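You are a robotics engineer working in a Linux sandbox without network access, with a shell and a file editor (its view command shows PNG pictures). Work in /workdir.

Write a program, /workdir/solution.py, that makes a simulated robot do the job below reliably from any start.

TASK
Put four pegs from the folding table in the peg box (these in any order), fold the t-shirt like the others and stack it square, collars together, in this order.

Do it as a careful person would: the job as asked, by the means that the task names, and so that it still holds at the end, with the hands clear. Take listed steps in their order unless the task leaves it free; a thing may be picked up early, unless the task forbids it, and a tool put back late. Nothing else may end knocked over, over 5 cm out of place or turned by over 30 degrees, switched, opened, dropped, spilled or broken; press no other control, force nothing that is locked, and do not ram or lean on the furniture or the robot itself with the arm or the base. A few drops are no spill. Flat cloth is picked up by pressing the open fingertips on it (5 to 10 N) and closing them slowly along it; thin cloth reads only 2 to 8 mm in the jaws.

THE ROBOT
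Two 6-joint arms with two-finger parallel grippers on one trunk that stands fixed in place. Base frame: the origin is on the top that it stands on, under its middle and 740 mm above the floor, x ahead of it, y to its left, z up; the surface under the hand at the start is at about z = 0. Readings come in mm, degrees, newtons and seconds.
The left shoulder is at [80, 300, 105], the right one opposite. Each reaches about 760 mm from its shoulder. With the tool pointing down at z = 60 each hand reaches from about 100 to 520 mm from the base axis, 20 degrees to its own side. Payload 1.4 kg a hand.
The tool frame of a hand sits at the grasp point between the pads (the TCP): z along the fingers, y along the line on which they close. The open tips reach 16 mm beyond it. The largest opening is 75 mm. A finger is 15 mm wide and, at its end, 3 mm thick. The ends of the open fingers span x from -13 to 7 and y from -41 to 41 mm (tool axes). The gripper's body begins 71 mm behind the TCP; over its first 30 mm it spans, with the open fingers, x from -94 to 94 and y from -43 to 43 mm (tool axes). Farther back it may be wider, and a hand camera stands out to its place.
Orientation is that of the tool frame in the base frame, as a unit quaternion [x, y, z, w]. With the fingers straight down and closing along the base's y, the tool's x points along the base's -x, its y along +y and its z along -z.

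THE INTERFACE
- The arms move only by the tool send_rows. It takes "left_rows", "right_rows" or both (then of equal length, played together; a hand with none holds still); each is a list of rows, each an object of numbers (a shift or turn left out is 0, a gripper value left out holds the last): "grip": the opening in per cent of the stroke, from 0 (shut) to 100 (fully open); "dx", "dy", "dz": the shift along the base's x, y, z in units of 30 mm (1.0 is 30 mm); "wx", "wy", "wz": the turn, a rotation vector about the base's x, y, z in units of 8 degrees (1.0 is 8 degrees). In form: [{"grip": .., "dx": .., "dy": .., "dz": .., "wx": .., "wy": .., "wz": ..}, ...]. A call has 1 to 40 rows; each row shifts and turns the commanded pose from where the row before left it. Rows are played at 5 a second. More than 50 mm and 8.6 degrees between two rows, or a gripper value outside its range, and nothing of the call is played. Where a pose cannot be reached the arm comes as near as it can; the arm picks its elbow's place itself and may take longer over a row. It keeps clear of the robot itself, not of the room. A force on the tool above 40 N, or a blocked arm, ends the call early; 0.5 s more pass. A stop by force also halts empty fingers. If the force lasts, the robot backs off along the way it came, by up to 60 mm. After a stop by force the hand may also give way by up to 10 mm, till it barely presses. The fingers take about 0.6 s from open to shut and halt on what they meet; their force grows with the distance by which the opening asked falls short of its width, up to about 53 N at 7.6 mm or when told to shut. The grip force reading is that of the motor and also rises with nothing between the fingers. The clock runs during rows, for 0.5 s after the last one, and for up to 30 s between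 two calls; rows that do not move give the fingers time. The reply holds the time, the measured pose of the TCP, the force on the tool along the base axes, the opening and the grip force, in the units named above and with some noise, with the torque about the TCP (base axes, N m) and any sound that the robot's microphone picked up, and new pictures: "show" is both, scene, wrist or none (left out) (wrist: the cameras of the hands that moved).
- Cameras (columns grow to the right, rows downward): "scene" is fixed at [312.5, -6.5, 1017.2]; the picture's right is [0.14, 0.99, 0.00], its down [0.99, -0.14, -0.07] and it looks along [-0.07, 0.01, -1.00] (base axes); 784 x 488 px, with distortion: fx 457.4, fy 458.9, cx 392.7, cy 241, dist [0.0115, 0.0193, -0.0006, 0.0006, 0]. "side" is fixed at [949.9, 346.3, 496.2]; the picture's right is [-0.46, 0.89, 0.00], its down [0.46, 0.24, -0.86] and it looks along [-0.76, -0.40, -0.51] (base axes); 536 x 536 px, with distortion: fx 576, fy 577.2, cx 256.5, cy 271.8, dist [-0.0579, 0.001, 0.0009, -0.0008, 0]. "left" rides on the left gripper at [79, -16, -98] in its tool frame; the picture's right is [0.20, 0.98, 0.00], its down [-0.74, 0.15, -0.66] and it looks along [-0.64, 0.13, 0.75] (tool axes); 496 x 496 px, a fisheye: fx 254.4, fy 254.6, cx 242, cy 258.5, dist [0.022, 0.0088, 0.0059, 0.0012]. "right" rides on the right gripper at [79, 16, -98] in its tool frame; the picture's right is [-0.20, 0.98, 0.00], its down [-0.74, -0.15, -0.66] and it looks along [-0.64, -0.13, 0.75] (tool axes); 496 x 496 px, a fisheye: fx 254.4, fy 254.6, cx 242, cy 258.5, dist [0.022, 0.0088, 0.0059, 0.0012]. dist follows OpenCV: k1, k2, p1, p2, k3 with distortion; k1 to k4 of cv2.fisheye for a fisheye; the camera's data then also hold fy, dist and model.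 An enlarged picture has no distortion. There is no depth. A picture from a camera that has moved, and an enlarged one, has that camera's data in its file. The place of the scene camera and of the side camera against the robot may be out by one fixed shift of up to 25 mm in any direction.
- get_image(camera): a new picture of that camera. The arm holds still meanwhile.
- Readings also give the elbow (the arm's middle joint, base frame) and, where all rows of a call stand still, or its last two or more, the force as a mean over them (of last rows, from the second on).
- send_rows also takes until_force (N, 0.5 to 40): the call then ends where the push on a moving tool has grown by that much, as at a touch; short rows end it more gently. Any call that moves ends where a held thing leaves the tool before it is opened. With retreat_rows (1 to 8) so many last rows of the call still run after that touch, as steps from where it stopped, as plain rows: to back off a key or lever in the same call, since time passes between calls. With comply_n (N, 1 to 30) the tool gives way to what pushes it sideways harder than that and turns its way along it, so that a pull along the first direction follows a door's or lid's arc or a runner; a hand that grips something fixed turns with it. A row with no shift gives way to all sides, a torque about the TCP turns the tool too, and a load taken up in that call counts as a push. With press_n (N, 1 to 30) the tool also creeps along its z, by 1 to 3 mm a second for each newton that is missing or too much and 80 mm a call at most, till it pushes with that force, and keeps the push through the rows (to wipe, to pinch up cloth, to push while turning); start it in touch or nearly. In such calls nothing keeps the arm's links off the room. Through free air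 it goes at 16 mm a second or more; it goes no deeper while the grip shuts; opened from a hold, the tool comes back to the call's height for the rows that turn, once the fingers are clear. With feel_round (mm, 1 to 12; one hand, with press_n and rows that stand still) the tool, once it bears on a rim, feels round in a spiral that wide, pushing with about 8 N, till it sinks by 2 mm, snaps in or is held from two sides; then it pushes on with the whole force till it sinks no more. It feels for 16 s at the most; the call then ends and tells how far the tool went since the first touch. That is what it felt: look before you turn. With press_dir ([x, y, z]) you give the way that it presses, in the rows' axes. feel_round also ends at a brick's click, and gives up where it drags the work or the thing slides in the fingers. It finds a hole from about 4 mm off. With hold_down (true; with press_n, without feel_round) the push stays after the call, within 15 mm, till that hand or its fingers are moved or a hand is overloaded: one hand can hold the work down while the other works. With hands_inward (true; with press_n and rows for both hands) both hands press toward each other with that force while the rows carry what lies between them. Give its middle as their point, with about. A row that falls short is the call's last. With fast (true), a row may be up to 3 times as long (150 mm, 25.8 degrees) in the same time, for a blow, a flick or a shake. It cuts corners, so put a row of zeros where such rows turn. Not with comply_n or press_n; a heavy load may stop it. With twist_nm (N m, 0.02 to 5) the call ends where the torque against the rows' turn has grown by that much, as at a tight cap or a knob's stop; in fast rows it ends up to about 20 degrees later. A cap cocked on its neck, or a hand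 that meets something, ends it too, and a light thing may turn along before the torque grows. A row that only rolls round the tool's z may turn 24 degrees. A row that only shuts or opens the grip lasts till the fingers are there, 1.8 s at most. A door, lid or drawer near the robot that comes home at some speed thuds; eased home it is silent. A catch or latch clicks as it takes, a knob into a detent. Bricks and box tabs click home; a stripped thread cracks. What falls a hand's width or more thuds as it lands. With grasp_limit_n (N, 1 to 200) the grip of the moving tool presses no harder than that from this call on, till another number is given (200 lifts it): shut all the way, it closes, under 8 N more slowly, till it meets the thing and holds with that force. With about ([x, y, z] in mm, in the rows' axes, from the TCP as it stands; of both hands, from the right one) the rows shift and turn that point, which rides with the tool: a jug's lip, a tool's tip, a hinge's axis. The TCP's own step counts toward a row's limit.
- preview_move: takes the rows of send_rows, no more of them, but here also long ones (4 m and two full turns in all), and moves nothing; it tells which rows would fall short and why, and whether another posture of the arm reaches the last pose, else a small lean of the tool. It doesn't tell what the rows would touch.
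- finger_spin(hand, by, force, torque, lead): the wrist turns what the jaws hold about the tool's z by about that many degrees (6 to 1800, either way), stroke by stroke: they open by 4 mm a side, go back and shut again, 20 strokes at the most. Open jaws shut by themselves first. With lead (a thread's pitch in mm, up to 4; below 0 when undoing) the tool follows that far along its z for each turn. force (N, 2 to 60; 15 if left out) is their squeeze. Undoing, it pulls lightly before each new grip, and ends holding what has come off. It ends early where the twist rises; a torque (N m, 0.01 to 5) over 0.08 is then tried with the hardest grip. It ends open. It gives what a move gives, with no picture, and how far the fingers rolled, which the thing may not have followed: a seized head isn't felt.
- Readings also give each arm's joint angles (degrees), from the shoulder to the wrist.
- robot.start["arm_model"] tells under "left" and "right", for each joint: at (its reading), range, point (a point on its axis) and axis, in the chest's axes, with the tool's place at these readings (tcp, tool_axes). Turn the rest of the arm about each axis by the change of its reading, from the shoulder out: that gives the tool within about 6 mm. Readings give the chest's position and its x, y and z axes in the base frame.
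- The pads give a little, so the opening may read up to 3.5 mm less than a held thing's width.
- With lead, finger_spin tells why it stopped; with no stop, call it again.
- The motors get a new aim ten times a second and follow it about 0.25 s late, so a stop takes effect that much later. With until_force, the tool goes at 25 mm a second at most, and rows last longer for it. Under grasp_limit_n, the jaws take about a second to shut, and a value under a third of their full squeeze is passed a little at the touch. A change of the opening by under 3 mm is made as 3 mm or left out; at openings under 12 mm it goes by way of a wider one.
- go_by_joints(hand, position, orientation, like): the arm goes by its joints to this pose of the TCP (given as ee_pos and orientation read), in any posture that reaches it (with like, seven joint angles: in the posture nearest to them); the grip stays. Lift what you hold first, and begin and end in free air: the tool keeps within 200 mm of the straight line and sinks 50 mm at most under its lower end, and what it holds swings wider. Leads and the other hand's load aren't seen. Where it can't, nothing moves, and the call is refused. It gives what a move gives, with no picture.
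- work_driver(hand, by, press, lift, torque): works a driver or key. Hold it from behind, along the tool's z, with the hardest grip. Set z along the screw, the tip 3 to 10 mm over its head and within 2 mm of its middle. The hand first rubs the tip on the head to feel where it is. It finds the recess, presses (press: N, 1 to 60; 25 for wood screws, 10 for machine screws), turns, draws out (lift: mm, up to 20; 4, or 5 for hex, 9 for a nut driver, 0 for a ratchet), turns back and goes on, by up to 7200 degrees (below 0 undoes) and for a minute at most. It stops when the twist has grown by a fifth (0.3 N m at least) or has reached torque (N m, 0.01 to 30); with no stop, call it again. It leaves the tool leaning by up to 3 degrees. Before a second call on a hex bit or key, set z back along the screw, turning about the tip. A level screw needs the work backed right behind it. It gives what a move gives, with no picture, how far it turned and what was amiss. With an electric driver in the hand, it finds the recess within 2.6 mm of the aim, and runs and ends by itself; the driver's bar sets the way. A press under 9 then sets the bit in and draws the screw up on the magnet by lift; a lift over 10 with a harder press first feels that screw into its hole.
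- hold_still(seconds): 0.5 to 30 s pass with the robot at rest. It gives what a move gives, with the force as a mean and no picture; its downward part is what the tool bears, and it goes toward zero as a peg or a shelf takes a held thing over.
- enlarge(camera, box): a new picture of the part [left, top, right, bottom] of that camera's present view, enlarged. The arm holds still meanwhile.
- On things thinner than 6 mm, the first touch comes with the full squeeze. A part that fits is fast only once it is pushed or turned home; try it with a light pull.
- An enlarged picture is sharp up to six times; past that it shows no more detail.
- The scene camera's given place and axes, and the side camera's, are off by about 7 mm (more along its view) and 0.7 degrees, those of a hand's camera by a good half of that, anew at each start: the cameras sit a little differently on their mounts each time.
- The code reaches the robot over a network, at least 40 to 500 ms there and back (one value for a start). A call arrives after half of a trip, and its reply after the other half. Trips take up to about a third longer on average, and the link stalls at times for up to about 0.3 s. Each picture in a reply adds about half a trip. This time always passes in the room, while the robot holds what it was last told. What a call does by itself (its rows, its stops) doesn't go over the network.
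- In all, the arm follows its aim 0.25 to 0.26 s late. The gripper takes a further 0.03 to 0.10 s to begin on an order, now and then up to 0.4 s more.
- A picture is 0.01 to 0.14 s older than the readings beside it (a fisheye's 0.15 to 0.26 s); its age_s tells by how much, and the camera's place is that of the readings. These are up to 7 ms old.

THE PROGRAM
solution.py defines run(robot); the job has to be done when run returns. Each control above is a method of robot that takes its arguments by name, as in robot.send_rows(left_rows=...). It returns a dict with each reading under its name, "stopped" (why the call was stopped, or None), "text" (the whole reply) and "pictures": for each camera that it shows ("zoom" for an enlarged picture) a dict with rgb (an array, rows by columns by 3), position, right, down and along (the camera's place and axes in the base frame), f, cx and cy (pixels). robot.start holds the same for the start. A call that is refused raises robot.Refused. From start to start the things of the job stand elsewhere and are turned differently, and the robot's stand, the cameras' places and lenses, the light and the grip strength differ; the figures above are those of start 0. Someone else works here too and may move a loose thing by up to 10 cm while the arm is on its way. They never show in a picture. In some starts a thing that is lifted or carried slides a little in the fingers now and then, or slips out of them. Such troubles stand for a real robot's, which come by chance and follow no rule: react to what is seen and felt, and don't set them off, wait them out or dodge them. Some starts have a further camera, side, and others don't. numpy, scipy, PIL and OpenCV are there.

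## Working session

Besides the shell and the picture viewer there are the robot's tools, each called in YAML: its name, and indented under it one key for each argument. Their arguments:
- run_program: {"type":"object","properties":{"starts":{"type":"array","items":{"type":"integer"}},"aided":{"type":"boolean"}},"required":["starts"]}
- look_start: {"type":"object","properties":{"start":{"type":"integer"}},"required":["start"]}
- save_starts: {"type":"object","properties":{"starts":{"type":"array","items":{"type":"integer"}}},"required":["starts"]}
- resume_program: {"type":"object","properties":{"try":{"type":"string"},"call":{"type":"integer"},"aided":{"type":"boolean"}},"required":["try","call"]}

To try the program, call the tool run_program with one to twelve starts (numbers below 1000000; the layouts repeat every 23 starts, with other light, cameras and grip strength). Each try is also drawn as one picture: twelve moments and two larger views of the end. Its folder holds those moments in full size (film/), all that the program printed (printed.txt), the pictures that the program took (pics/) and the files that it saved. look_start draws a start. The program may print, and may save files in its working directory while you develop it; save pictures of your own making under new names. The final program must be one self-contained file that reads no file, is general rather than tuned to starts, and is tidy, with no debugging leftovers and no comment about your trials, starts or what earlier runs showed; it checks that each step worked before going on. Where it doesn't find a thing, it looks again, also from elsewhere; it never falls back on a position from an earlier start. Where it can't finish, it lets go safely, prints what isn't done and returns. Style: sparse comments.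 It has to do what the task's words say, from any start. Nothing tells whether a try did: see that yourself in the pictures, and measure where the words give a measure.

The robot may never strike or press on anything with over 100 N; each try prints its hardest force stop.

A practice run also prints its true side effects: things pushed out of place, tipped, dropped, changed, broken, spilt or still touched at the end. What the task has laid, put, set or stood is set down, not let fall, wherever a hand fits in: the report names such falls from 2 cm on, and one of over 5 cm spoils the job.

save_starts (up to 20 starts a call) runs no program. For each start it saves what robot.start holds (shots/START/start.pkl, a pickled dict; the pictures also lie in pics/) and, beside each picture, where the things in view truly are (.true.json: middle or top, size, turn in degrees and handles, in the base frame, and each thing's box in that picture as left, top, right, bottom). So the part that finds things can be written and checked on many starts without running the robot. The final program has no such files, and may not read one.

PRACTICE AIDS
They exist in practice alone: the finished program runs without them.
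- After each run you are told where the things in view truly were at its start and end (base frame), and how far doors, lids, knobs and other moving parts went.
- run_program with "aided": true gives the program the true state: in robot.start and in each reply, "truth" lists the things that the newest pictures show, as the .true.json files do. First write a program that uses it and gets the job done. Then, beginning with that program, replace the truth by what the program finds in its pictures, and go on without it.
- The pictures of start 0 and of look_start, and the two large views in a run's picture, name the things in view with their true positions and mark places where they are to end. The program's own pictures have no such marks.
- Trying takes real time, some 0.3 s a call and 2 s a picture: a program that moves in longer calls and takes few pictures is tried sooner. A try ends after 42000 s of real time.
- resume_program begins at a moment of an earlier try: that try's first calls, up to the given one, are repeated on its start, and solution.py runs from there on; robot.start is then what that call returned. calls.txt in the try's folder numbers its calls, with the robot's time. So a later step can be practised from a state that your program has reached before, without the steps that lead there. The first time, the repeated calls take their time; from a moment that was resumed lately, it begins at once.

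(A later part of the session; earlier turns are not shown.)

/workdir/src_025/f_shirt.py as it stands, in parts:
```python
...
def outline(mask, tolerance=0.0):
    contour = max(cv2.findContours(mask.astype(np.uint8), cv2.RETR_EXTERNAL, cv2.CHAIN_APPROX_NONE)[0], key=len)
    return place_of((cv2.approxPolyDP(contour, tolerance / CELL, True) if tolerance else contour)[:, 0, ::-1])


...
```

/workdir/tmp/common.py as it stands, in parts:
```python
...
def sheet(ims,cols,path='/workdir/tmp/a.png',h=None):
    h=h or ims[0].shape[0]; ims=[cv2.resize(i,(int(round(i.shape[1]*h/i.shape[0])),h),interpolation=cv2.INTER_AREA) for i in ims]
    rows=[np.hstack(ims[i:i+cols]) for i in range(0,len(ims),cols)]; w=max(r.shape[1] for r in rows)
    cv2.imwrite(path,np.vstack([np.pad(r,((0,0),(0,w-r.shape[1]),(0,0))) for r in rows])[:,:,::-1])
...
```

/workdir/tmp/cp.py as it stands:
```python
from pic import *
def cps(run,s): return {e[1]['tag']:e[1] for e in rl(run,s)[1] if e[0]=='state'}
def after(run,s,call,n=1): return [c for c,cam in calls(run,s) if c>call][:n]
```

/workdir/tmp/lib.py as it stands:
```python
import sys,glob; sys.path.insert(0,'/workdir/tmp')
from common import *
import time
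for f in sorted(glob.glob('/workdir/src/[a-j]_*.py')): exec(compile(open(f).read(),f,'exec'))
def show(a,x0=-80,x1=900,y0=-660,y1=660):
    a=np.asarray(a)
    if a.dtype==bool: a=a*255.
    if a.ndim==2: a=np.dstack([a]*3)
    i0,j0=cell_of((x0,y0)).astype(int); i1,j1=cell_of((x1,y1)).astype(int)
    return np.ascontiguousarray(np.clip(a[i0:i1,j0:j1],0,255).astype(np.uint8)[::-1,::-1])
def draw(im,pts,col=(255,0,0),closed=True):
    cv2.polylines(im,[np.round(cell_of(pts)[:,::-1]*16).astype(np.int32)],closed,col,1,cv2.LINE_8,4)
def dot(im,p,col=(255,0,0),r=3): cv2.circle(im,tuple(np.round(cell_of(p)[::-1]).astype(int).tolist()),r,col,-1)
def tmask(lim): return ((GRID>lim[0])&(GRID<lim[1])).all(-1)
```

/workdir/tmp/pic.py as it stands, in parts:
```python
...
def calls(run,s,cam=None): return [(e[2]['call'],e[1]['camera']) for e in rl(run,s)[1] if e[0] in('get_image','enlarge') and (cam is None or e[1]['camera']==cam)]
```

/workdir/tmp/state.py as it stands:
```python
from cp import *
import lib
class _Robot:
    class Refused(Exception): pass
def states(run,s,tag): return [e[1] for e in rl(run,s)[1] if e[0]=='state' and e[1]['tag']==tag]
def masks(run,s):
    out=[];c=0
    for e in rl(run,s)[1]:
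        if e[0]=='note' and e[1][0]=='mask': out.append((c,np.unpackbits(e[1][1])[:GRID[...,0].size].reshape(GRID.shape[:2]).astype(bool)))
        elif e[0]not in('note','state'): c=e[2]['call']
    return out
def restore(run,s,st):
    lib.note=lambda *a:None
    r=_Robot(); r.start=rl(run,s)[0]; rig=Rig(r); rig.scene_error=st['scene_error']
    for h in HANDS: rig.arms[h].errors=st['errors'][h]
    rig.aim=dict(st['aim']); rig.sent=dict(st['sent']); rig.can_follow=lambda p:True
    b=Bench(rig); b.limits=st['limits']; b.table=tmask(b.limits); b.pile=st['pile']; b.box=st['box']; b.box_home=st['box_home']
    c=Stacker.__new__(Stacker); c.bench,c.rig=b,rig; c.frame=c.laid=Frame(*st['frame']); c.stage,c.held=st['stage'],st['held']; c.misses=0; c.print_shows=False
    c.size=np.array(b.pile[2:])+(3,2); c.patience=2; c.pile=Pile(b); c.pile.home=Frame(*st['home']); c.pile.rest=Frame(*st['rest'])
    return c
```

run_program:
  starts: [185,186,188,192,193,195,196,199,200,201,203,204]
  aided: true

```text
start 185: the program ran to its end; ended at 718 s after 296 calls; force stops 0; side effects: none; picture: runs/025_start185/film.png
truly, at the start (base frame, mm): peg middle [186.0, -4.0, 8.0], turned -70.0 degrees; peg box inside top [407.0, -224.0, 5.0], turned 155.0 degrees; peg middle [537.0, -288.0, 8.0], turned -113.0 degrees; peg middle [237.0, -40.0, 8.0], turned -87.0 degrees; peg middle [274.0, 111.0, 8.0], turned 100.0 degrees; blue t-shirt middle [443.0, 140.0, 32.0], its own corners (two of the hem, then the upper outer ends) [[461.0, 147.0, 21.0], [441.0, 154.0, 1.0], [420.0, 81.0, 1.0], [427.0, 246.0, 7.0]], the middle of its top edge [381.0, 148.0, 1.0], 19% lying open; folded yellow t-shirt middle [358.0, 371.0, 31.0], turned 69.0 degrees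; peg box middle [407.0, -224.0, 20.0], turned 155.0 degrees; folded red t-shirt middle [352.0, 378.0, 10.0], turned 66.0 degrees
truly, at the end (base frame, mm): peg middle [399.0, -245.0, 13.0], turned 156.0 degrees; peg box inside top [406.0, -225.0, 5.0], turned 155.0 degrees; peg middle [414.0, -207.0, 13.0], turned 156.0 degrees; peg middle [393.0, -221.0, 29.0], turned -153.0 degrees; peg middle [419.0, -234.0, 29.0], turned 29.0 degrees; blue t-shirt middle [370.0, 362.0, 55.0], its own corners (two of the hem, then the upper outer ends) [[286.0, 375.0, 48.0], [303.0, 441.0, 56.0], [397.0, 364.0, 46.0], [354.0, 358.0, 46.0]], the middle of its top edge [249.0, 395.0, 43.0], 30% lying open; folded yellow t-shirt middle [359.0, 367.0, 31.0], turned 70.0 degrees; folded red t-shirt middle [355.0, 374.0, 10.0], turned 67.0 degrees
Done.

start 186: the program ran to its end; ended at 689 s after 306 calls; force stops 0; side effects: none; picture: runs/025_start186/film.png
truly, at the start (base frame, mm): peg middle [596.0, 15.0, 8.0], turned -105.0 degrees; peg box inside top [157.0, -148.0, 5.0], turned 161.0 degrees; peg middle [453.0, -97.0, 8.0], turned 24.0 degrees; peg middle [353.0, -66.0, 8.0], turned 59.0 degrees; peg middle [515.0, -178.0, 8.0], turned 97.0 degrees; blue t-shirt middle [387.0, 179.0, 32.0], its own corners (two of the hem, then the upper outer ends) [[401.0, 193.0, 21.0], [380.0, 191.0, 1.0], [391.0, 116.0, 1.0], [327.0, 268.0, 7.0]], the middle of its top edge [328.0, 160.0, 1.0], 19% lying open; folded yellow t-shirt middle [491.0, 451.0, 31.0], turned 87.0 degrees; folded red t-shirt middle [482.0, 463.0, 10.0], turned 84.0 degrees; peg box middle [157.0, -148.0, 20.0], turned 161.0 degrees
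truly, at the end (base frame, mm): peg middle [147.0, -169.0, 13.0], turned -21.0 degrees; peg box inside top [153.0, -149.0, 5.0], turned 161.0 degrees; peg middle [154.0, -124.0, 13.0], turned -20.0 degrees; peg middle [138.0, -143.0, 29.0], turned 34.0 degrees; peg middle [167.0, -160.0, 29.0], turned -142.0 degrees; blue t-shirt middle [533.0, 471.0, 55.0], its own corners (two of the hem, then the upper outer ends) [[453.0, 450.0, 64.0], [462.0, 493.0, 49.0], [511.0, 481.0, 50.0], [535.0, 394.0, 50.0]], the middle of its top edge [421.0, 462.0, 43.0], 25% lying open
Done.

start 188: the program ran to its end; ended at 423 s after 178 calls; force stops 0; side effects: none; picture: runs/025_start188/film.png
truly, at the start (base frame, mm): peg middle [287.0, -275.0, 8.0], turned 127.0 degrees; peg box inside top [248.0, 8.0, 5.0], turned 121.0 degrees; peg middle [490.0, -218.0, 8.0], turned -20.0 degrees; peg middle [422.0, 99.0, 8.0], turned -76.0 degrees; peg middle [391.0, -265.0, 8.0], turned -149.0 degrees; blue t-shirt middle [465.0, -107.0, 33.0], its own corners (two of the hem, then the upper outer ends) [[474.0, -125.0, 21.0], [479.0, -104.0, 1.0], [405.0, -90.0, 1.0], [569.0, -79.0, 7.0]], the middle of its top edge [467.0, -44.0, 1.0], 20% lying open; peg box middle [248.0, 8.0, 20.0], turned 121.0 degrees; folded yellow t-shirt middle [681.0, -121.0, 31.0], turned -20.0 degrees; folded red t-shirt middle [689.0, -115.0, 10.0], turned -23.0 degrees
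truly, at the end (base frame, mm): peg middle [226.0, -3.0, 13.0], turned -58.0 degrees; peg box inside top [242.0, 11.0, 5.0], turned 122.0 degrees; peg middle [258.0, 20.0, 13.0], turned -58.0 degrees; peg middle [235.0, 25.0, 29.0], turned 167.0 degrees; peg middle [250.0, -5.0, 29.0], turned -11.0 degrees; blue t-shirt middle [337.0, -12.0, 12.0], its own corners (two of the hem, then the upper outer ends) [[253.0, 185.0, 6.0], [392.0, 30.0, 29.0], [302.0, -114.0, 9.0], [526.0, 65.0, 1.0]], the middle of its top edge [382.0, -149.0, 2.0], 47% lying open
Not done: t-shirt (time)

start 192: the program ran to its end; ended at 486 s after 211 calls; force stops 0; side effects: none; picture: runs/025_start192/film.png
truly, at the start (base frame, mm): peg middle [180.0, -117.0, 8.0], turned -127.0 degrees; peg box inside top [182.0, 40.0, 5.0], turned 23.0 degrees; peg middle [229.0, 241.0, 8.0], turned -106.0 degrees; peg middle [304.0, -251.0, 8.0], turned -21.0 degrees; peg middle [537.0, -281.0, 8.0], turned -81.0 degrees; blue t-shirt middle [489.0, -122.0, 32.0], its own corners (two of the hem, then the upper outer ends) [[498.0, -139.0, 21.0], [502.0, -118.0, 1.0], [427.0, -108.0, 1.0], [591.0, -90.0, 7.0]], the middle of its top edge [487.0, -60.0, 1.0], 19% lying open; peg box middle [182.0, 40.0, 20.0], turned 23.0 degrees; folded yellow t-shirt middle [710.0, -77.0, 31.0], turned -30.0 degrees; folded red t-shirt middle [717.0, -73.0, 10.0], turned -33.0 degrees
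truly, at the end (base frame, mm): peg middle [192.0, 35.0, 13.0], turned -154.0 degrees; peg box inside top [180.0, 52.0, 5.0], turned 23.0 degrees; peg middle [166.0, 69.0, 13.0], turned -152.0 degrees; peg middle [159.0, 45.0, 29.0], turned 84.0 degrees; peg middle [194.0, 56.0, 29.0], turned -106.0 degrees; blue t-shirt middle [252.0, -53.0, 16.0], its own corners (two of the hem, then the upper outer ends) [[187.0, -87.0, 8.0], [187.0, -63.0, 9.0], [232.0, 19.0, 21.0], [209.0, -36.0, 9.0]], the middle of its top edge [137.0, -62.0, 2.0], 25% lying open
Not done: t-shirt (time)

start 193: the program ran to its end; ended at 740 s after 305 calls; force stops 0; side effects: none; picture: runs/025_start193/film.png
truly, at the start (base frame, mm): peg middle [525.0, 157.0, 8.0], turned 69.0 degrees; peg box inside top [507.0, -87.0, 5.0], turned 109.0 degrees; peg middle [133.0, 139.0, 8.0], turned 97.0 degrees; peg middle [319.0, -63.0, 8.0], turned -124.0 degrees; peg middle [293.0, -223.0, 8.0], turned 59.0 degrees; blue t-shirt middle [333.0, 111.0, 32.0], its own corners (two of the hem, then the upper outer ends) [[352.0, 112.0, 21.0], [335.0, 125.0, 1.0], [291.0, 64.0, 1.0], [351.0, 217.0, 7.0]], the middle of its top edge [276.0, 139.0, 1.0], 19% lying open; folded yellow t-shirt middle [408.0, 436.0, 31.0], turned 102.0 degrees; folded red t-shirt middle [395.0, 435.0, 10.0], turned 99.0 degrees; peg box middle [507.0, -87.0, 20.0], turned 109.0 degrees
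truly, at the end (base frame, mm): peg middle [484.0, -95.0, 13.0], turned -72.0 degrees; peg box inside top [500.0, -87.0, 5.0], turned 109.0 degrees; peg middle [526.0, -78.0, 13.0], turned 115.0 degrees; peg middle [503.0, -74.0, 29.0], turned -24.0 degrees; peg middle [508.0, -102.0, 29.0], turned -22.0 degrees; blue t-shirt middle [392.0, 434.0, 56.0], its own corners (two of the hem, then the upper outer ends) [[311.0, 360.0, 55.0], [298.0, 407.0, 54.0], [363.0, 470.0, 51.0], [387.0, 429.0, 46.0]], the middle of its top edge [307.0, 396.0, 48.0], 27% lying open; folded yellow t-shirt middle [394.0, 436.0, 31.0], turned 112.0 degrees; folded red t-shirt middle [383.0, 432.0, 10.0], turned 108.0 degrees
Not done: t-shirt (the t-shirt does not lie square on the pile)

start 195: the program ran to its end; ended at 489 s after 182 calls; force stops 0; side effects: none; picture: runs/025_start195/film.png
truly, at the start (base frame, mm): peg middle [513.0, -254.0, 8.0], turned 125.0 degrees; peg box inside top [275.0, -20.0, 5.0], turned 93.0 degrees; peg middle [390.0, 167.0, 8.0], turned -151.0 degrees; peg middle [142.0, 140.0, 8.0], turned -156.0 degrees; peg middle [181.0, -95.0, 8.0], turned -81.0 degrees; blue t-shirt middle [458.0, -80.0, 32.0], its own corners (two of the hem, then the upper outer ends) [[472.0, -94.0, 21.0], [470.0, -72.0, 1.0], [395.0, -84.0, 1.0], [547.0, -20.0, 7.0]], the middle of its top edge [439.0, -21.0, 1.0], 19% lying open; peg box middle [275.0, -20.0, 20.0], turned 93.0 degrees; folded yellow t-shirt middle [691.0, -65.0, 31.0], turned -14.0 degrees; folded red t-shirt middle [702.0, -57.0, 10.0], turned -17.0 degrees
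truly, at the end (base frame, mm): peg middle [249.0, -26.0, 13.0], turned -86.0 degrees; peg box inside top [270.0, -23.0, 5.0], turned 94.0 degrees; peg middle [284.0, -17.0, 13.0], turned -85.0 degrees; peg middle [269.0, -2.0, 29.0], turned 158.0 degrees; peg middle [266.0, -42.0, 29.0], turned 154.0 degrees; blue t-shirt middle [369.0, -37.0, 17.0], its own corners (two of the hem, then the upper outer ends) [[410.0, -5.0, 19.0], [378.0, 154.0, 2.0], [485.0, 63.0, 7.0], [283.0, -195.0, 17.0]], the middle of its top edge [406.0, -54.0, 20.0], 30% lying open
Not done: t-shirt (time)

start 196: the program ran to its end; ended at 705 s after 328 calls; force stops 0; side effects: none; picture: runs/025_start196/film.png
truly, at the start (base frame, mm): peg middle [321.0, 15.0, 8.0], turned -94.0 degrees; peg box inside top [518.0, -111.0, 5.0], turned 93.0 degrees; peg middle [214.0, 220.0, 8.0], turned 75.0 degrees; peg middle [255.0, -169.0, 8.0], turned 54.0 degrees; peg middle [287.0, -91.0, 8.0], turned 13.0 degrees; blue t-shirt middle [464.0, 139.0, 32.0], its own corners (two of the hem, then the upper outer ends) [[479.0, 152.0, 21.0], [457.0, 151.0, 1.0], [462.0, 76.0, 1.0], [412.0, 232.0, 7.0]], the middle of its top edge [403.0, 125.0, 1.0], 20% lying open; folded yellow t-shirt middle [460.0, 422.0, 31.0], turned 92.0 degrees; folded red t-shirt middle [448.0, 428.0, 10.0], turned 90.0 degrees; peg box middle [518.0, -111.0, 20.0], turned 93.0 degrees
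truly, at the end (base frame, mm): peg middle [495.0, -105.0, 13.0], turned 103.0 degrees; peg box inside top [511.0, -106.0, 5.0], turned 94.0 degrees; peg middle [530.0, -101.0, 13.0], turned 98.0 degrees; peg middle [504.0, -98.0, 29.0], turned -34.0 degrees; peg middle [482.0, -132.0, 13.0], turned -78.0 degrees; blue t-shirt middle [488.0, 414.0, 55.0], its own corners (two of the hem, then the upper outer ends) [[417.0, 389.0, 52.0], [432.0, 420.0, 53.0], [465.0, 374.0, 54.0], [434.0, 465.0, 56.0]], the middle of its top edge [365.0, 419.0, 43.0], 27% lying open; folded yellow t-shirt middle [481.0, 413.0, 31.0], turned 91.0 degrees; folded red t-shirt middle [469.0, 419.0, 10.0], turned 88.0 degrees
Done.

start 199: the program ran to its end; ended at 1046 s after 418 calls; force stops 2, the hardest at 40 N; side effects: none; picture: runs/025_start199/film.png
truly, at the start (base frame, mm): peg middle [349.0, -60.0, 8.0], turned 10.0 degrees; peg box inside top [269.0, -238.0, 5.0], turned -51.0 degrees; peg middle [557.0, -88.0, 8.0], turned 25.0 degrees; peg middle [574.0, -258.0, 8.0], turned 125.0 degrees; peg middle [277.0, 1.0, 8.0], turned 9.0 degrees; blue t-shirt middle [380.0, 209.0, 32.0], its own corners (two of the hem, then the upper outer ends) [[392.0, 224.0, 21.0], [371.0, 220.0, 1.0], [388.0, 146.0, 1.0], [314.0, 293.0, 7.0]], the middle of its top edge [321.0, 186.0, 1.0], 20% lying open; folded yellow t-shirt middle [430.0, 443.0, 31.0], turned 105.0 degrees; peg box middle [269.0, -238.0, 20.0], turned -51.0 degrees; folded red t-shirt middle [416.0, 442.0, 10.0], turned 103.0 degrees
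truly, at the end (base frame, mm): peg middle [248.0, -250.0, 13.0], turned -52.0 degrees; peg box inside top [264.0, -236.0, 5.0], turned -51.0 degrees; peg middle [277.0, -227.0, 13.0], turned -53.0 degrees; peg middle [249.0, -222.0, 29.0], turned 180.0 degrees; peg middle [274.0, -249.0, 29.0], turned -2.0 degrees; blue t-shirt middle [434.0, 431.0, 54.0], its own corners (two of the hem, then the upper outer ends) [[363.0, 402.0, 56.0], [331.0, 411.0, 49.0], [412.0, 424.0, 60.0], [414.0, 418.0, 46.0]], the middle of its top edge [320.0, 431.0, 51.0], 27% lying open; folded yellow t-shirt middle [432.0, 430.0, 31.0], turned 101.0 degrees; folded red t-shirt middle [421.0, 418.0, 10.0], turned 98.0 degrees; peg box middle [264.0, -236.0, 20.0], turned -51.0 degrees
Done.

start 200: the program ran to its end; ended at 618 s after 284 calls; force stops 0; side effects: none; picture: runs/025_start200/film.png
truly, at the start (base frame, mm): peg middle [182.0, 4.0, 8.0], turned -160.0 degrees; peg box inside top [457.0, -190.0, 5.0], turned 34.0 degrees; peg middle [261.0, -131.0, 8.0], turned -151.0 degrees; peg middle [593.0, 81.0, 8.0], turned 111.0 degrees; peg middle [432.0, -64.0, 8.0], turned 28.0 degrees; blue t-shirt middle [456.0, 170.0, 32.0], its own corners (two of the hem, then the upper outer ends) [[472.0, 182.0, 21.0], [450.0, 183.0, 1.0], [451.0, 107.0, 1.0], [409.0, 267.0, 7.0]], the middle of its top edge [395.0, 160.0, 1.0], 20% lying open; folded yellow t-shirt middle [429.0, 423.0, 31.0], turned 96.0 degrees; peg box middle [457.0, -190.0, 20.0], turned 34.0 degrees; folded red t-shirt middle [415.0, 426.0, 10.0], turned 94.0 degrees
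truly, at the end (base frame, mm): peg middle [474.0, -205.0, 13.0], turned 32.0 degrees; peg box inside top [458.0, -188.0, 5.0], turned 33.0 degrees; peg middle [453.0, -171.0, 13.0], turned -147.0 degrees; peg middle [442.0, -195.0, 29.0], turned 105.0 degrees; peg middle [477.0, -177.0, 29.0], turned -92.0 degrees; blue t-shirt middle [445.0, 441.0, 56.0], its own corners (two of the hem, then the upper outer ends) [[372.0, 385.0, 52.0], [367.0, 427.0, 53.0], [436.0, 482.0, 54.0], [400.0, 436.0, 46.0]], the middle of its top edge [332.0, 409.0, 43.0], 27% lying open; folded yellow t-shirt middle [440.0, 436.0, 31.0], turned 104.0 degrees; folded red t-shirt middle [427.0, 427.0, 10.0], turned 101.0 degrees
Done.

start 201: the program ran to its end; ended at 750 s after 319 calls; force stops 1, the hardest at 40 N; side effects: none; picture: runs/025_start201/film.png
truly, at the start (base frame, mm): peg middle [137.0, -199.0, 8.0], turned 131.0 degrees; peg box inside top [296.0, -199.0, 5.0], turned 104.0 degrees; peg middle [298.0, 210.0, 8.0], turned -38.0 degrees; peg middle [456.0, -99.0, 8.0], turned 130.0 degrees; peg middle [564.0, -149.0, 8.0], turned -153.0 degrees; blue t-shirt middle [430.0, 157.0, 32.0], its own corners (two of the hem, then the upper outer ends) [[448.0, 165.0, 21.0], [427.0, 171.0, 1.0], [408.0, 98.0, 1.0], [409.0, 262.0, 7.0]], the middle of its top edge [367.0, 163.0, 1.0], 19% lying open; folded yellow t-shirt middle [442.0, 410.0, 31.0], turned 111.0 degrees; folded red t-shirt middle [429.0, 413.0, 10.0], turned 109.0 degrees; peg box middle [296.0, -199.0, 20.0], turned 104.0 degrees
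truly, at the end (base frame, mm): peg middle [277.0, -208.0, 13.0], turned 104.0 degrees; peg box inside top [295.0, -200.0, 5.0], turned 104.0 degrees; peg middle [314.0, -197.0, 13.0], turned 103.0 degrees; peg middle [288.0, -183.0, 29.0], turned 153.0 degrees; peg middle [298.0, -224.0, 29.0], turned -21.0 degrees; blue t-shirt middle [467.0, 398.0, 56.0], its own corners (two of the hem, then the upper outer ends) [[413.0, 353.0, 47.0], [400.0, 401.0, 45.0], [450.0, 365.0, 51.0], [510.0, 346.0, 51.0]], the middle of its top edge [338.0, 378.0, 45.0], 29% lying open; folded yellow t-shirt middle [456.0, 396.0, 31.0], turned 103.0 degrees; folded red t-shirt middle [449.0, 389.0, 10.0], turned 102.0 degrees
Done.

start 203: the program ran to its end; ended at 864 s after 509 calls; force stops 1, the hardest at 40 N; side effects: none; picture: runs/025_start203/film.png
truly, at the start (base frame, mm): peg middle [143.0, -108.0, 8.0], turned 178.0 degrees; peg box inside top [147.0, 118.0, 5.0], turned -162.0 degrees; peg middle [314.0, -187.0, 8.0], turned 67.0 degrees; peg middle [453.0, 156.0, 8.0], turned -123.0 degrees; peg middle [116.0, -190.0, 8.0], turned -109.0 degrees; blue t-shirt middle [460.0, -86.0, 32.0], its own corners (two of the hem, then the upper outer ends) [[474.0, -100.0, 21.0], [472.0, -79.0, 1.0], [397.0, -88.0, 1.0], [550.0, -29.0, 7.0]], the middle of its top edge [443.0, -26.0, 1.0], 20% lying open; peg box middle [147.0, 118.0, 20.0], turned -162.0 degrees; folded yellow t-shirt middle [720.0, -133.0, 31.0], turned 11.0 degrees; folded red t-shirt middle [719.0, -119.0, 10.0], turned 9.0 degrees
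truly, at the end (base frame, mm): peg middle [30.0, 140.0, 13.0], turned -180.0 degrees; peg box inside top [27.0, 117.0, 5.0], turned -180.0 degrees; peg middle [23.0, 98.0, 13.0], turned -179.0 degrees; peg middle [49.0, 119.0, 29.0], turned -126.0 degrees; peg middle [15.0, 121.0, 29.0], turned 49.0 degrees; blue t-shirt middle [706.0, -148.0, 57.0], its own corners (two of the hem, then the upper outer ends) [[652.0, -75.0, 49.0], [701.0, -79.0, 53.0], [702.0, -145.0, 59.0], [738.0, -124.0, 52.0]], the middle of its top edge [671.0, -39.0, 43.0], 25% lying open
Not done: t-shirt (the t-shirt does not lie square on the pile); putting the box back (the peg box is not back in its place)

start 204: the program ran to its end; ended at 788 s after 348 calls; force stops 0; side effects: none; picture: runs/025_start204/film.png
truly, at the start (base frame, mm): peg middle [172.0, -129.0, 8.0], turned 119.0 degrees; peg box inside top [385.0, -177.0, 5.0], turned -160.0 degrees; peg middle [151.0, -249.0, 8.0], turned 154.0 degrees; peg middle [436.0, -35.0, 8.0], turned -152.0 degrees; peg middle [481.0, 128.0, 8.0], turned -119.0 degrees; blue t-shirt middle [264.0, 95.0, 32.0], its own corners (two of the hem, then the upper outer ends) [[281.0, 104.0, 21.0], [260.0, 108.0, 1.0], [250.0, 33.0, 1.0], [232.0, 197.0, 7.0]], the middle of its top edge [202.0, 94.0, 1.0], 19% lying open; folded yellow t-shirt middle [363.0, 375.0, 31.0], turned 79.0 degrees; folded red t-shirt middle [355.0, 389.0, 10.0], turned 77.0 degrees; peg box middle [385.0, -177.0, 20.0], turned -160.0 degrees
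truly, at the end (base frame, mm): peg middle [393.0, -195.0, 13.0], turned -163.0 degrees; peg box inside top [386.0, -176.0, 5.0], turned -160.0 degrees; peg middle [372.0, -154.0, 13.0], turned 28.0 degrees; peg middle [369.0, -182.0, 29.0], turned -103.0 degrees; peg middle [406.0, -163.0, 23.0], turned -127.0 degrees; blue t-shirt middle [381.0, 360.0, 55.0], its own corners (two of the hem, then the upper outer ends) [[311.0, 360.0, 49.0], [300.0, 380.0, 47.0], [337.0, 329.0, 60.0], [358.0, 409.0, 52.0]], the middle of its top edge [257.0, 358.0, 41.0], 26% lying open; folded yellow t-shirt middle [372.0, 361.0, 31.0], turned 90.0 degrees; folded red t-shirt middle [360.0, 367.0, 10.0], turned 87.0 degrees
Done.
```

```bash
cd /workdir; for s in 185 186 188 192 193 195 196 199 200 201 203 204; do echo "== $s: $(grep -E '^(stage|CHECKPOINT|END|spoilt|SPOILT)' runs/025_start$s/log.txt | sed -E 's/^stage //; s/ False//; s/ True/*/; s/CHECKPOINT ([a-z]+) [0-9]+ ([0-9]+)/[\1 \2]/; s/^spoilt (.{0,22}).*/!\1/' | tr '\n' ' ')"; done; cat tmp/v21a.py
```

```text
== 185: [heap 1175] heap line diagonal sleeves hem [spread 7367] [strip 8416] [packet 8806] [slid 9112] [stacked 9632] [final 10577] END 10719.46 
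== 186: [heap 1056] heap line diagonal hem hem [spread 6725] [strip 8180] [packet 8619] [slid 8934] [stacked 9383] [final 9985] END 10194.31 
== 188: [heap 1577] heap line diagonal sleeves line diagonal* END 8515.37 
== 192: [heap 1095] heap line diagonal* hem hem [spread 7277] !a pinch came up empty [strip 8379] !the collar is not fold SPOILT Spoilt('the collar is not folded over straight') heap* END 8913.21 
== 193: [heap 1278] heap line diagonal sleeves hem [spread 7293] [strip 8304] [packet 8827] [slid 9096] [stacked 9578] [final 10110] END 10357.38 
== 195: [heap 1248] heap line diagonal sleeves line diagonal* line END 8645.46 
== 196: [heap 1106] heap line diagonal sleeves hem [spread 7240] [strip 8258] [packet 8652] [slid 8853] [stacked 9326] [final 10555] END 10681.22 
== 199: [heap 1056] heap line diagonal sleeves hem [spread 6113] [strip 7915] [packet 8418] [slid 9646] [stacked 10228] [final 11051] END 11254.74 
== 200: [heap 1480] heap line diagonal hem [spread 5119] [strip 7677] [packet 8101] [slid 8389] [stacked 8769] [final 9360] END 9494.55 
== 201: [heap 1108] heap line diagonal sleeves hem [spread 6477] [strip 8066] [packet 8554] [slid 8854] [stacked 9301] [final 10233] END 10477.94 
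== 203: [heap 1268] heap line diagonal* hem [spread 5624] [strip 7761] [packet 8271] [slid 8823] [stacked 9411] [final 10163] END 10443.8 
== 204: [heap 1117] heap line diagonal sleeves hem [spread 6261] [strip 8057] [packet 8523] [slid 9194] [stacked 9676] [final 10352] END 10606.51 
from cp import *
import sys
run=sys.argv[1]; ims=[]
for s in map(int,sys.argv[2:]):
    L=rl(run,s)[1]; row=[]
    for e in L:
        if e[0]=='note' and e[1][0]=='TRUTH' and e[1][1] in('packet','on pile','final'):
            k=e[1][2]; T=e[1][3]; c=[t[1] for t in T if t[0].startswith('blue')][0]
            kk=[q for q,cam in calls(run,s) if q<=k][-1]; box=(c[0]-160,c[0]+160,c[1]-160,c[1]+160)
            im=top(run,s,kk,box,c[2]+2,1.28)
            for t in T:
                if t[0].startswith('folded y') and e[1][1]!='packet':
                    q=rectangle(np.array(t[1][:2]),t[2]-90,229,189); cv2.polylines(im,[(np.c_[box[3]-q[:,1],box[1]-q[:,0]]/1.28).astype(np.int32)],True,(255,255,255),1)
            row.append(im)
    row=row[-3:]; ims+=row+[ims[0]*0 if ims else row[0]*0]*(3-len(row))
sheet(ims,6)
```

```bash
cd /workdir; python3 tmp/v21a.py 025 185 186 193 196 199 200 201 203 204
```

```text
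(no output)
```

View /workdir/tmp/a.png

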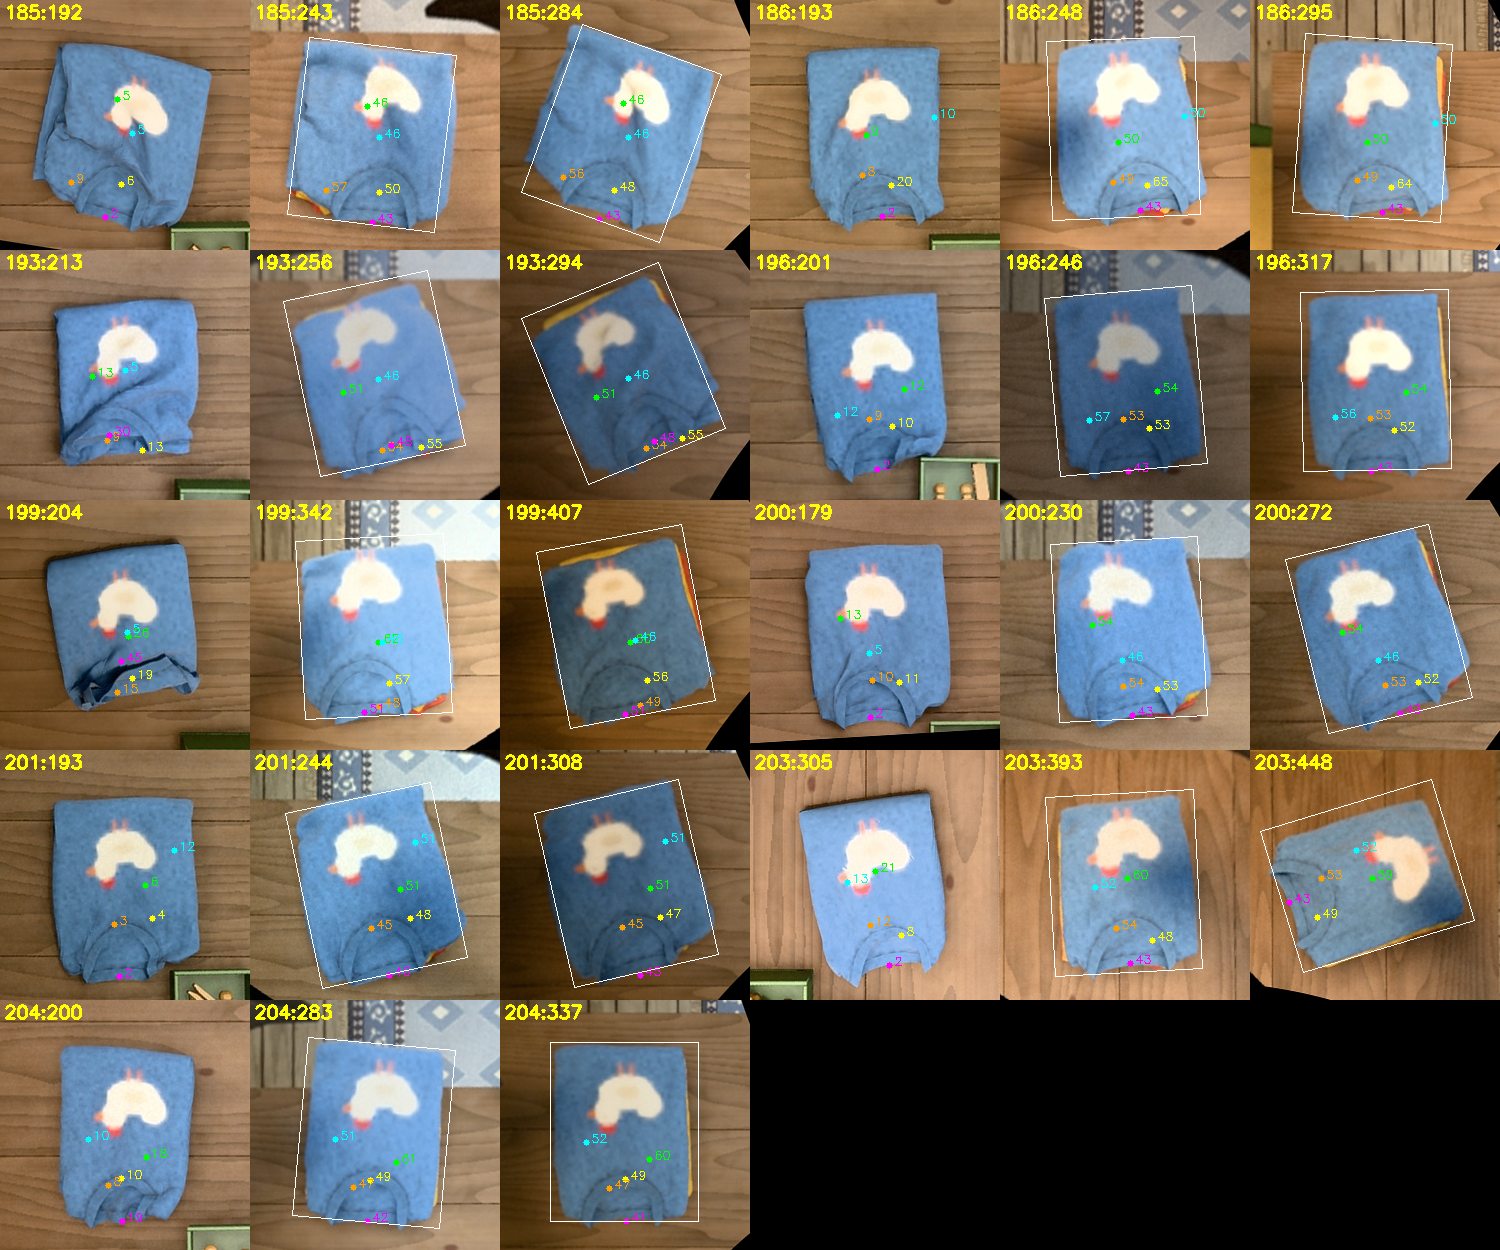

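```bash
cd /workdir; sed -n '/^CHECKPOINT stacked/,$p' runs/025_start203/log.txt | grep -v "^  # shirt" | grep -v -E "^(plan|left|TRUTH pile)" | tail -78 | cut -c1-210 | awk '{ if ($4=="preview_move") {n++; if(n<5||n%8==0) print} else print }' | tail -50
```

```text
    ~~~~^^
  File "solution.py", line 2346, in g
    r=f(self,*a,**k)
  File "solution.py", line 2256, in inspect
    raise Failed('the t-shirt does not lie square on the pile')
<run_path>.Failed: the t-shirt does not lie square on the pile

slide [[-94.1, 114.3], 98.14] [[141.9, 120.9], 197.16]
  #449 t=854.5 +20s send_rows 14 r[112, -589, 200] w0.0 F[0, -2, 2]
  #450 t=None +2s preview_move   left hand would fall short: row 5, 6, 7, 8, 9 (row 5: the arm would meet the robot's body; short by 30.0 mm and 7.0 degrees; another posture of the arm reaches the last p
  #451 t=None +2s preview_move   left hand would fall short: row 4, 5, 6, 7, 8, 9 (row 4: the arm would meet the robot's body; short by 48.0 mm and 11.0 degrees; another posture of the arm reaches the la
  #452 t=None +2s preview_move   left hand would fall short: row 4, 5, 6, 7, 8, 9 (row 4: the arm would meet the robot's body; short by 41.0 mm and 9.0 degrees; another posture of the arm reaches the las
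  #453 t=None +1s preview_move   left hand would fall short: row 5, 6, 7, 8, 9 (row 5: the arm would meet the robot's body; short by 31.0 mm and 7.0 degrees; another posture of the arm reaches the last p
  #457 t=None +2s preview_move   left hand would fall short: row 4, 5, 6, 7, 8, 9 (row 4: the arm would meet the robot's body; short by 57.0 mm and 13.0 degrees; another posture of the arm reaches the la
  #465 t=None +2s preview_move   left hand would fall short: row 5, 6, 7, 8, 9 (row 5: the arm would meet the robot's body; short by 57.0 mm and 12.0 degrees; another posture of the arm reaches the last 
  #473 t=None +1s preview_move   left hand would fall short: row 5, 6, 7, 8, 9 (row 5: the arm would meet the robot's body; short by 31.0 mm and 7.0 degrees; another posture of the arm reaches the last p
  #481 t=None +2s preview_move   left hand would fall short: row 4, 9, 10, 11 (row 4: the arm would meet the robot's body; short by 7.0 mm and 2.0 degrees; another posture of the arm reaches the last pos
  #489 t=None +1s preview_move   left hand would fall short: row 9, 10, 11 (row 9: the arm would meet the robot's body; short by 196.0 mm and 2.0 degrees; another posture of the arm reaches the last pose
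  #497 t=None +2s preview_move   left hand would fall short: row 4, 5, 6, 7, 8, 9 (row 4: the arm would meet the robot's body; short by 57.0 mm and 13.0 degrees; another posture of the arm reaches the la
  #505 t=None +2s preview_move   left hand would fall short: row 5, 6, 7, 8, 9 (row 5: the arm would meet the robot's body; short by 57.0 mm and 12.0 degrees; another posture of the arm reaches the last 
FAILED putting the box back Traceback (most recent call last):
  File "solution.py", line 2266, in attempt
    step()
    ~~~~^^
  File "solution.py", line 1221, in restore_box
    raise Failed('the peg box is not back in its place')
<run_path>.Failed: the peg box is not back in its place

END 10443.8
```

```bash
cd /workdir; grep -E "^(slide|box|wall|table)" runs/025_start203/log.txt | cut -c1-200; for s in 193 203 185 199; do echo == $s; grep -E "^(packet|on pile|expect|showing|strip|left folded|open|TRUTH (on|fin))" runs/025_start$s/log.txt | cut -c1-200; done
```

```text
table [-50.0, -346.0, 954.0, 358.0]
table [-64.0, -350.0, 940.0, 354.0]
box [[1.3, -2.6], 1.29]
box None
box None
box [[1.9, -1.6], 0.13]
slide [[141.9, 120.9], 197.16] [[31.0, 124.0], 180.0]
box [[142.0, 121.0], 196.76]
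wall 0 [1.2, -0.8, 0.2]
box [[-94.1, 114.3], 98.14]
slide [[-94.1, 114.3], 98.14] [[31.0, 124.0], 180.0]
slide [[-94.1, 114.3], 98.14] [[141.9, 120.9], 197.16]
== 193
open [7.1, -3.1, -2.8] [131.1, -2.6] 2.26
left folded [[129.2, 3.9], 1.42] [-2.6, -2.1, -1.8, -1.3, 1.4]
expect the left side is not folded straight -17.39
strip [[565.8, 12.4], 2.01] 445.58 [85.0, 85.0, 86.9, 88.6, 90.7] [-81.4, -79.4, -79.6, -83.7, -89.8]
expect the sides are not folded straight -9.14
packet [[233.8, -2.0], 1.71] [203.0, 181.7] 6.27 0.69 0.95 [3.7, 1.0, -4.2]
expect the collar is not folded over straight -8.15
packet [[233.8, -2.0], 1.71] [203.0, 181.7] 6.27 0.69 0.95 [3.7, 1.0, -4.2]
packet [[233.8, -2.0], 1.71] [203.0, 181.7] 6.27 0.68 0.95 [3.7, 1.0, -4.1]
packet [[476.9, 8.5], 17.8] [212.0, 193.4] 4.12 14.24 0.94 [1.2, -5.7, 5.3]
showing -4.0
on pile [[483.9, 13.9], 12.26] [-8.0, -3.8] 5.54 -5.7 22.72
TRUTH on pile 256 [['blue t-shi', [485.0, 12.0, 56.0], None], ['folded yel', [487.0, 13.0, 31.0], 102.0], ['folded red', [475.0, 5.0, 10.0], 99.0]]
expect the t-shirt does not lie square on the pile -3.28
packet [[384.3, 434.0], 28.74] [215.7, 197.6] 1.83 12.39 0.94 [1.6, -5.6, 4.0]
showing 3.0
on pile [[394.8, 439.8], 20.1] [-11.8, -1.8] 8.64 -5.6 30.98
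TRUTH on pile 294 [['blue t-shi', [392.0, 434.0, 56.0], None], ['folded yel', [394.0, 436.0, 31.0], 112.0], ['folded red', [383.0, 432.0, 10.0], 108.0]]
== 203
open [8.3, -13.0, -3.6] [126.0, -18.2] 6.27
left folded [[122.5, -20.7], 6.98] [-0.2, -0.8, -0.1, 1.0, 7.4]
expect the left side is not folded straight -12.63
strip [[553.9, 36.7], 8.03] 443.14 [79.6, 79.7, 80.6, 81.9, 85.1] [-79.1, -79.3, -80.3, -81.6, -84.9]
expect the sides are not folded straight -10.13
packet [[200.4, -14.7], 8.61] [227.6, 169.7] 7.18 0.49 0.93 [-0.3, 1.9, -1.6]
expect the collar is not folded over straight -14.51
packet [[200.4, -14.7], 8.61] [227.6, 169.7] 7.18 0.49 0.93 [-0.3, 1.9, -1.6]
packet [[200.4, -14.7], 8.54] [227.5, 169.7] 7.28 0.38 0.93 [-0.4, 1.9, -1.5]
packet [[490.3, -4.8], 6.8] [213.0, 170.2] 5.81 12.46 0.93 [-2.6, -19.9, 26.6]
showing None
on pile [[492.1, -4.4], 4.74] [-1.8, -0.2] 2.06 -4.65 7.95
TRUTH on pile 393 [['blue t-shi', [503.0, -5.0, 57.0], None], ['folded yel', [493.0, -4.0, 31.0], 93.0], ['folded red', [485.0, -1.0, 10.0], 92.0]]
expect the t-shirt does not lie square on the pile -10.65
packet [[687.5, -146.0], -69.03] [206.9, 137.7] 55.11 30.69 0.86 [9.2, -4.8, 0.9]
showing None
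on pile [[703.1, -139.5], -70.06] [0.8, -16.9] 1.03 40.11 38.79
TRUTH on pile 448 [['blue t-shi', [706.0, -148.0, 57.0], None], ['folded yel', [705.0, -138.0, 31.0], 17.0], ['folded red', [705.0, -132.0, 10.0], 15.0]]
== 185
open [10.4, -0.8, -4.0] [142.8, 5.6] -1.08
left folded [[141.0, 8.3], -1.39] [3.4, 2.7, 0.4, 1.8, 1.2]
expect the left side is not folded straight -16.56
strip [[578.3, -7.0], -0.74] 446.3 [92.9, 93.7, 94.5, 95.3, 92.0] [-91.2, -92.4, -93.7, -90.9, -92.1]
expect the sides are not folded straight -15.05
packet [[212.9, -1.0], -11.26] [222.5, 205.2] 4.45 3.41 0.93 [-0.8, -0.4, 1.0]
expect the collar is not folded over straight -11.59
packet [[212.9, -1.0], -11.26] [222.5, 205.2] 4.45 3.41 0.93 [-0.8, -0.4, 1.0]
packet [[212.9, -1.0], -11.25] [222.5, 205.3] 4.45 3.39 0.93 [-0.8, -0.4, 1.1]
packet [[479.1, -28.2], -4.15] [225.8, 210.6] 2.72 9.71 0.92 [-1.3, -2.9, 4.0]
showing None
on pile [[483.5, -26.8], -5.48] [-4.2, -1.8] 1.33 2.36 16.57
TRUTH on pile 243 [['blue t-shi', [494.0, -30.0, 55.0], None], ['folded yel', [481.0, -26.0, 31.0], 83.0], ['folded red', [475.0, -9.0, 10.0], 80.0]]
expect the t-shirt does not lie square on the pile -3.64
packet [[357.1, 373.0], -16.04] [226.2, 210.4] 4.41 9.6 0.91 [-1.7, -3.6, 5.1]
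showing None
on pile [[360.6, 371.8], -16.62] [-3.7, 0.1] 0.57 2.22 13.36
TRUTH on pile 284 [['blue t-shi', [370.0, 362.0, 55.0], None], ['folded yel', [359.0, 367.0, 31.0], 70.0], ['folded red', [355.0, 374.0, 10.0], 67.0]]
== 199
open [7.5, 10.1, -0.6] [146.9, -1.3] 6.48
left folded [[143.3, 1.5], 6.32] [-7.8, -6.2, -4.9, -2.9, 1.8]
expect the left side is not folded straight -12.22
strip [[579.9, 48.3], 7.19] 449.72 [81.6, 83.3, 85.7, 87.1, 90.6] [-81.6, -85.1, -86.7, -87.0, -89.6]
expect the sides are not folded straight -17.75
packet [[242.2, 3.3], 8.08] [197.3, 181.6] 2.14 0.56 0.94 [0.6, 1.6, -2.1]
expect the collar is not folded over straight -5.16
packet [[242.2, 3.3], 8.08] [197.3, 181.6] 2.14 0.56 0.94 [0.6, 1.6, -2.1]
packet [[242.1, 3.3], 8.05] [197.3, 181.6] 2.14 0.56 0.94 [0.6, 1.6, -2.1]
packet [[517.3, 14.1], 4.29] [215.7, 191.1] 4.04 12.2 0.93 [-0.3, -5.3, 5.4]
showing None
on pile [[528.6, 12.9], 4.69] [-11.2, 2.1] -0.4 -4.51 13.61
TRUTH on pile 342 [['blue t-shi', [529.0, 9.0, 55.0], None], ['folded yel', [527.0, 10.0, 31.0], 93.0], ['folded red', [515.0, 4.0, 10.0], 91.0]]
expect the t-shirt does not lie square on the pile -10.51
packet [[420.9, 434.4], 15.32] [211.7, 185.8] 6.95 13.63 0.94 [1.4, -5.3, 8.1]
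showing 0.0
on pile [[433.0, 433.2], 14.8] [-11.4, 4.2] 0.52 -6.12 15.95
TRUTH on pile 407 [['blue t-shi', [434.0, 431.0, 54.0], None], ['folded yel', [432.0, 430.0, 31.0], 101.0], ['folded red', [421.0, 418.0, 10.0], 98.0]]
```

```bash
cd /workdir; cat tmp/v23a.py | head -30; grep -E "^(stage|hem|lobe|lay |spoilt|open|expect|packet|strip|left folded|carry|place)" runs/025_start188/log.txt runs/025_start195/log.txt runs/025_start192/log.txt | sed 's/runs.025_start//; s/.log.txt//' | cut -c1-170
```

```text
from state import *
import sys
run=sys.argv[1]; ims=[]
for s in map(int,sys.argv[2:]):
    sp=states(run,s,'spread'); 
    for st in sp[-1:]:
        cs=[c for c,m in masks(run,s) if c>=st['call']]
        cams=dict(calls(run,s)); cs=[max(c for c in cams if c<=k and cams[c]=='scene') for k in cs]
        cs=list(dict.fromkeys(cs))[:4]
        ims+=[top(run,s,c,(40,640,-300,280),4,1.6) for c in cs]+[np.zeros((375,363,3),np.uint8)]*(4-len(cs))
sheet(ims,4)
188:place 15.0 2.26
188:place 15.0 5.2
188:place 15.0 4.35
188:place 15.0 4.01
188:stage heap False
188:lobe [564.0, -64.0] 24.2
188:place [[146.9, 8.7], -5] 7.5
188:stage line False
188:place [[240.1, 40.7], -5] 56.18
188:lay 466.86 0 435
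188:stage diagonal False
188:hem [15.24, [361.0, -73.0], -218.6, 304.54]
188:place [[240.1, 40.7], -5] 56.18
188:lay 353.07 0 435
188:stage sleeves False
188:hem [10.51, [403.0, 229.0], -92.76, 290.34]
188:place [[146.9, 8.7], -5] 7.5
188:stage line False
188:place [[240.1, 40.7], -5] 56.18
188:lay 325.66 0 435
188:stage diagonal True
195:place 15.0 2.32
195:place 15.0 2.36
195:place 15.0 2.71
195:place 15.0 2.54
195:stage heap False
195:lobe [534.0, -4.0] 28.16
195:place [[132.0, 0.0], 0] 0.34
195:stage line False
195:place [[237.0, 60.0], -6] 78.47
195:lay 464.99 0 435
195:stage diagonal False
195:hem [11.99, [356.0, 194.0], -139.81, 303.71]
195:place [[237.0, 60.0], -6] 78.47
195:lay 364.17 0 435
195:stage sleeves False
195:hem [9.84, [398.0, 234.0], -88.47, 300.11]
195:place [[132.0, 0.0], 0] 0.34
195:stage line False
195:place [[237.0, 60.0], -6] 78.47
195:lay 429.34 0 435
195:stage diagonal True
195:hem [20.21, [388.0, 166.0], -119.74, 322.49]
195:place [[132.0, 0.0], 0] 0.34
195:stage line False
192:place 15.1 6.14
192:place 15.2 3.3
192:place 15.0 6.55
192:place 15.0 5.32
192:stage heap False
192:lobe [584.0, -74.0] 29.8
192:place [[154.0, -20.0], 0] 18.03
192:stage line False
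192:place [[229.0, 60.0], -6] 78.47
192:lay 445.42 0 435
192:stage diagonal True
192:hem [4.58, [532.0, 12.0], -187.31, 314.55]
192:lay 293.06 35 535
192:stage hem False
192:open [9.1, 21.9, 1.9] [131.8, 4.4] -0.11
192:hem [9.42, [140.0, -11.0], 1.52, 302.11]
192:lay 284.23 25 525
192:stage hem False
192:open [7.7, 22.2, -1.6] [148.0, 2.8] -0.82
192:spoilt a pinch came up empty
192:left folded [[145.1, 10.4], -1.81] [-9.2, -7.3, -7.4, -3.5, 0.4]
192:expect the left side is not folded straight -10.82
192:strip [[578.5, -7.7], -0.52] 442.11 [82.9, 85.4, 86.0, 88.5, 89.1] [-83.2, -86.7, -88.1, -87.6, -89.1]
192:expect the sides are not folded straight -19.81
192:packet [[207.0, -4.2], -2.62] [236.5, 177.9] 17.91 19.86 0.96 [0.2, -1.0, 0.7]
192:expect the collar is not folded over straight 4.86
192:spoilt the collar is not folded over straight
192:stage heap True
```

```bash
cd /workdir; cat > tmp/v25g.py <<'E'
from state import *
import sys
run=sys.argv[1]; ims=[]; n=int(sys.argv[2])
for s in map(int,sys.argv[3:]):
    cams=dict(calls(run,s)); ms=masks(run,s); cs={}
    for k,m in ms: cs[max(c for c in cams if c<=k and cams[c]=='scene')]=m
    row=[]
    for c,m in list(cs.items())[-n:]:
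        box=(40,680,-320,320); res=2.5; im=top(run,s,c,box,4,res); q=outline(m); cv2.polylines(im,[(np.c_[box[3]-q[:,1],box[1]-q[:,0]]/res).astype(np.int32)],True,(255,0,0),1); row.append(im)
    ims+=row+[row[0]*0]*(n-len(row))
sheet(ims,n)
E
python3 tmp/v25g.py 025 6 188 195 192
```

```text
(no output)
```

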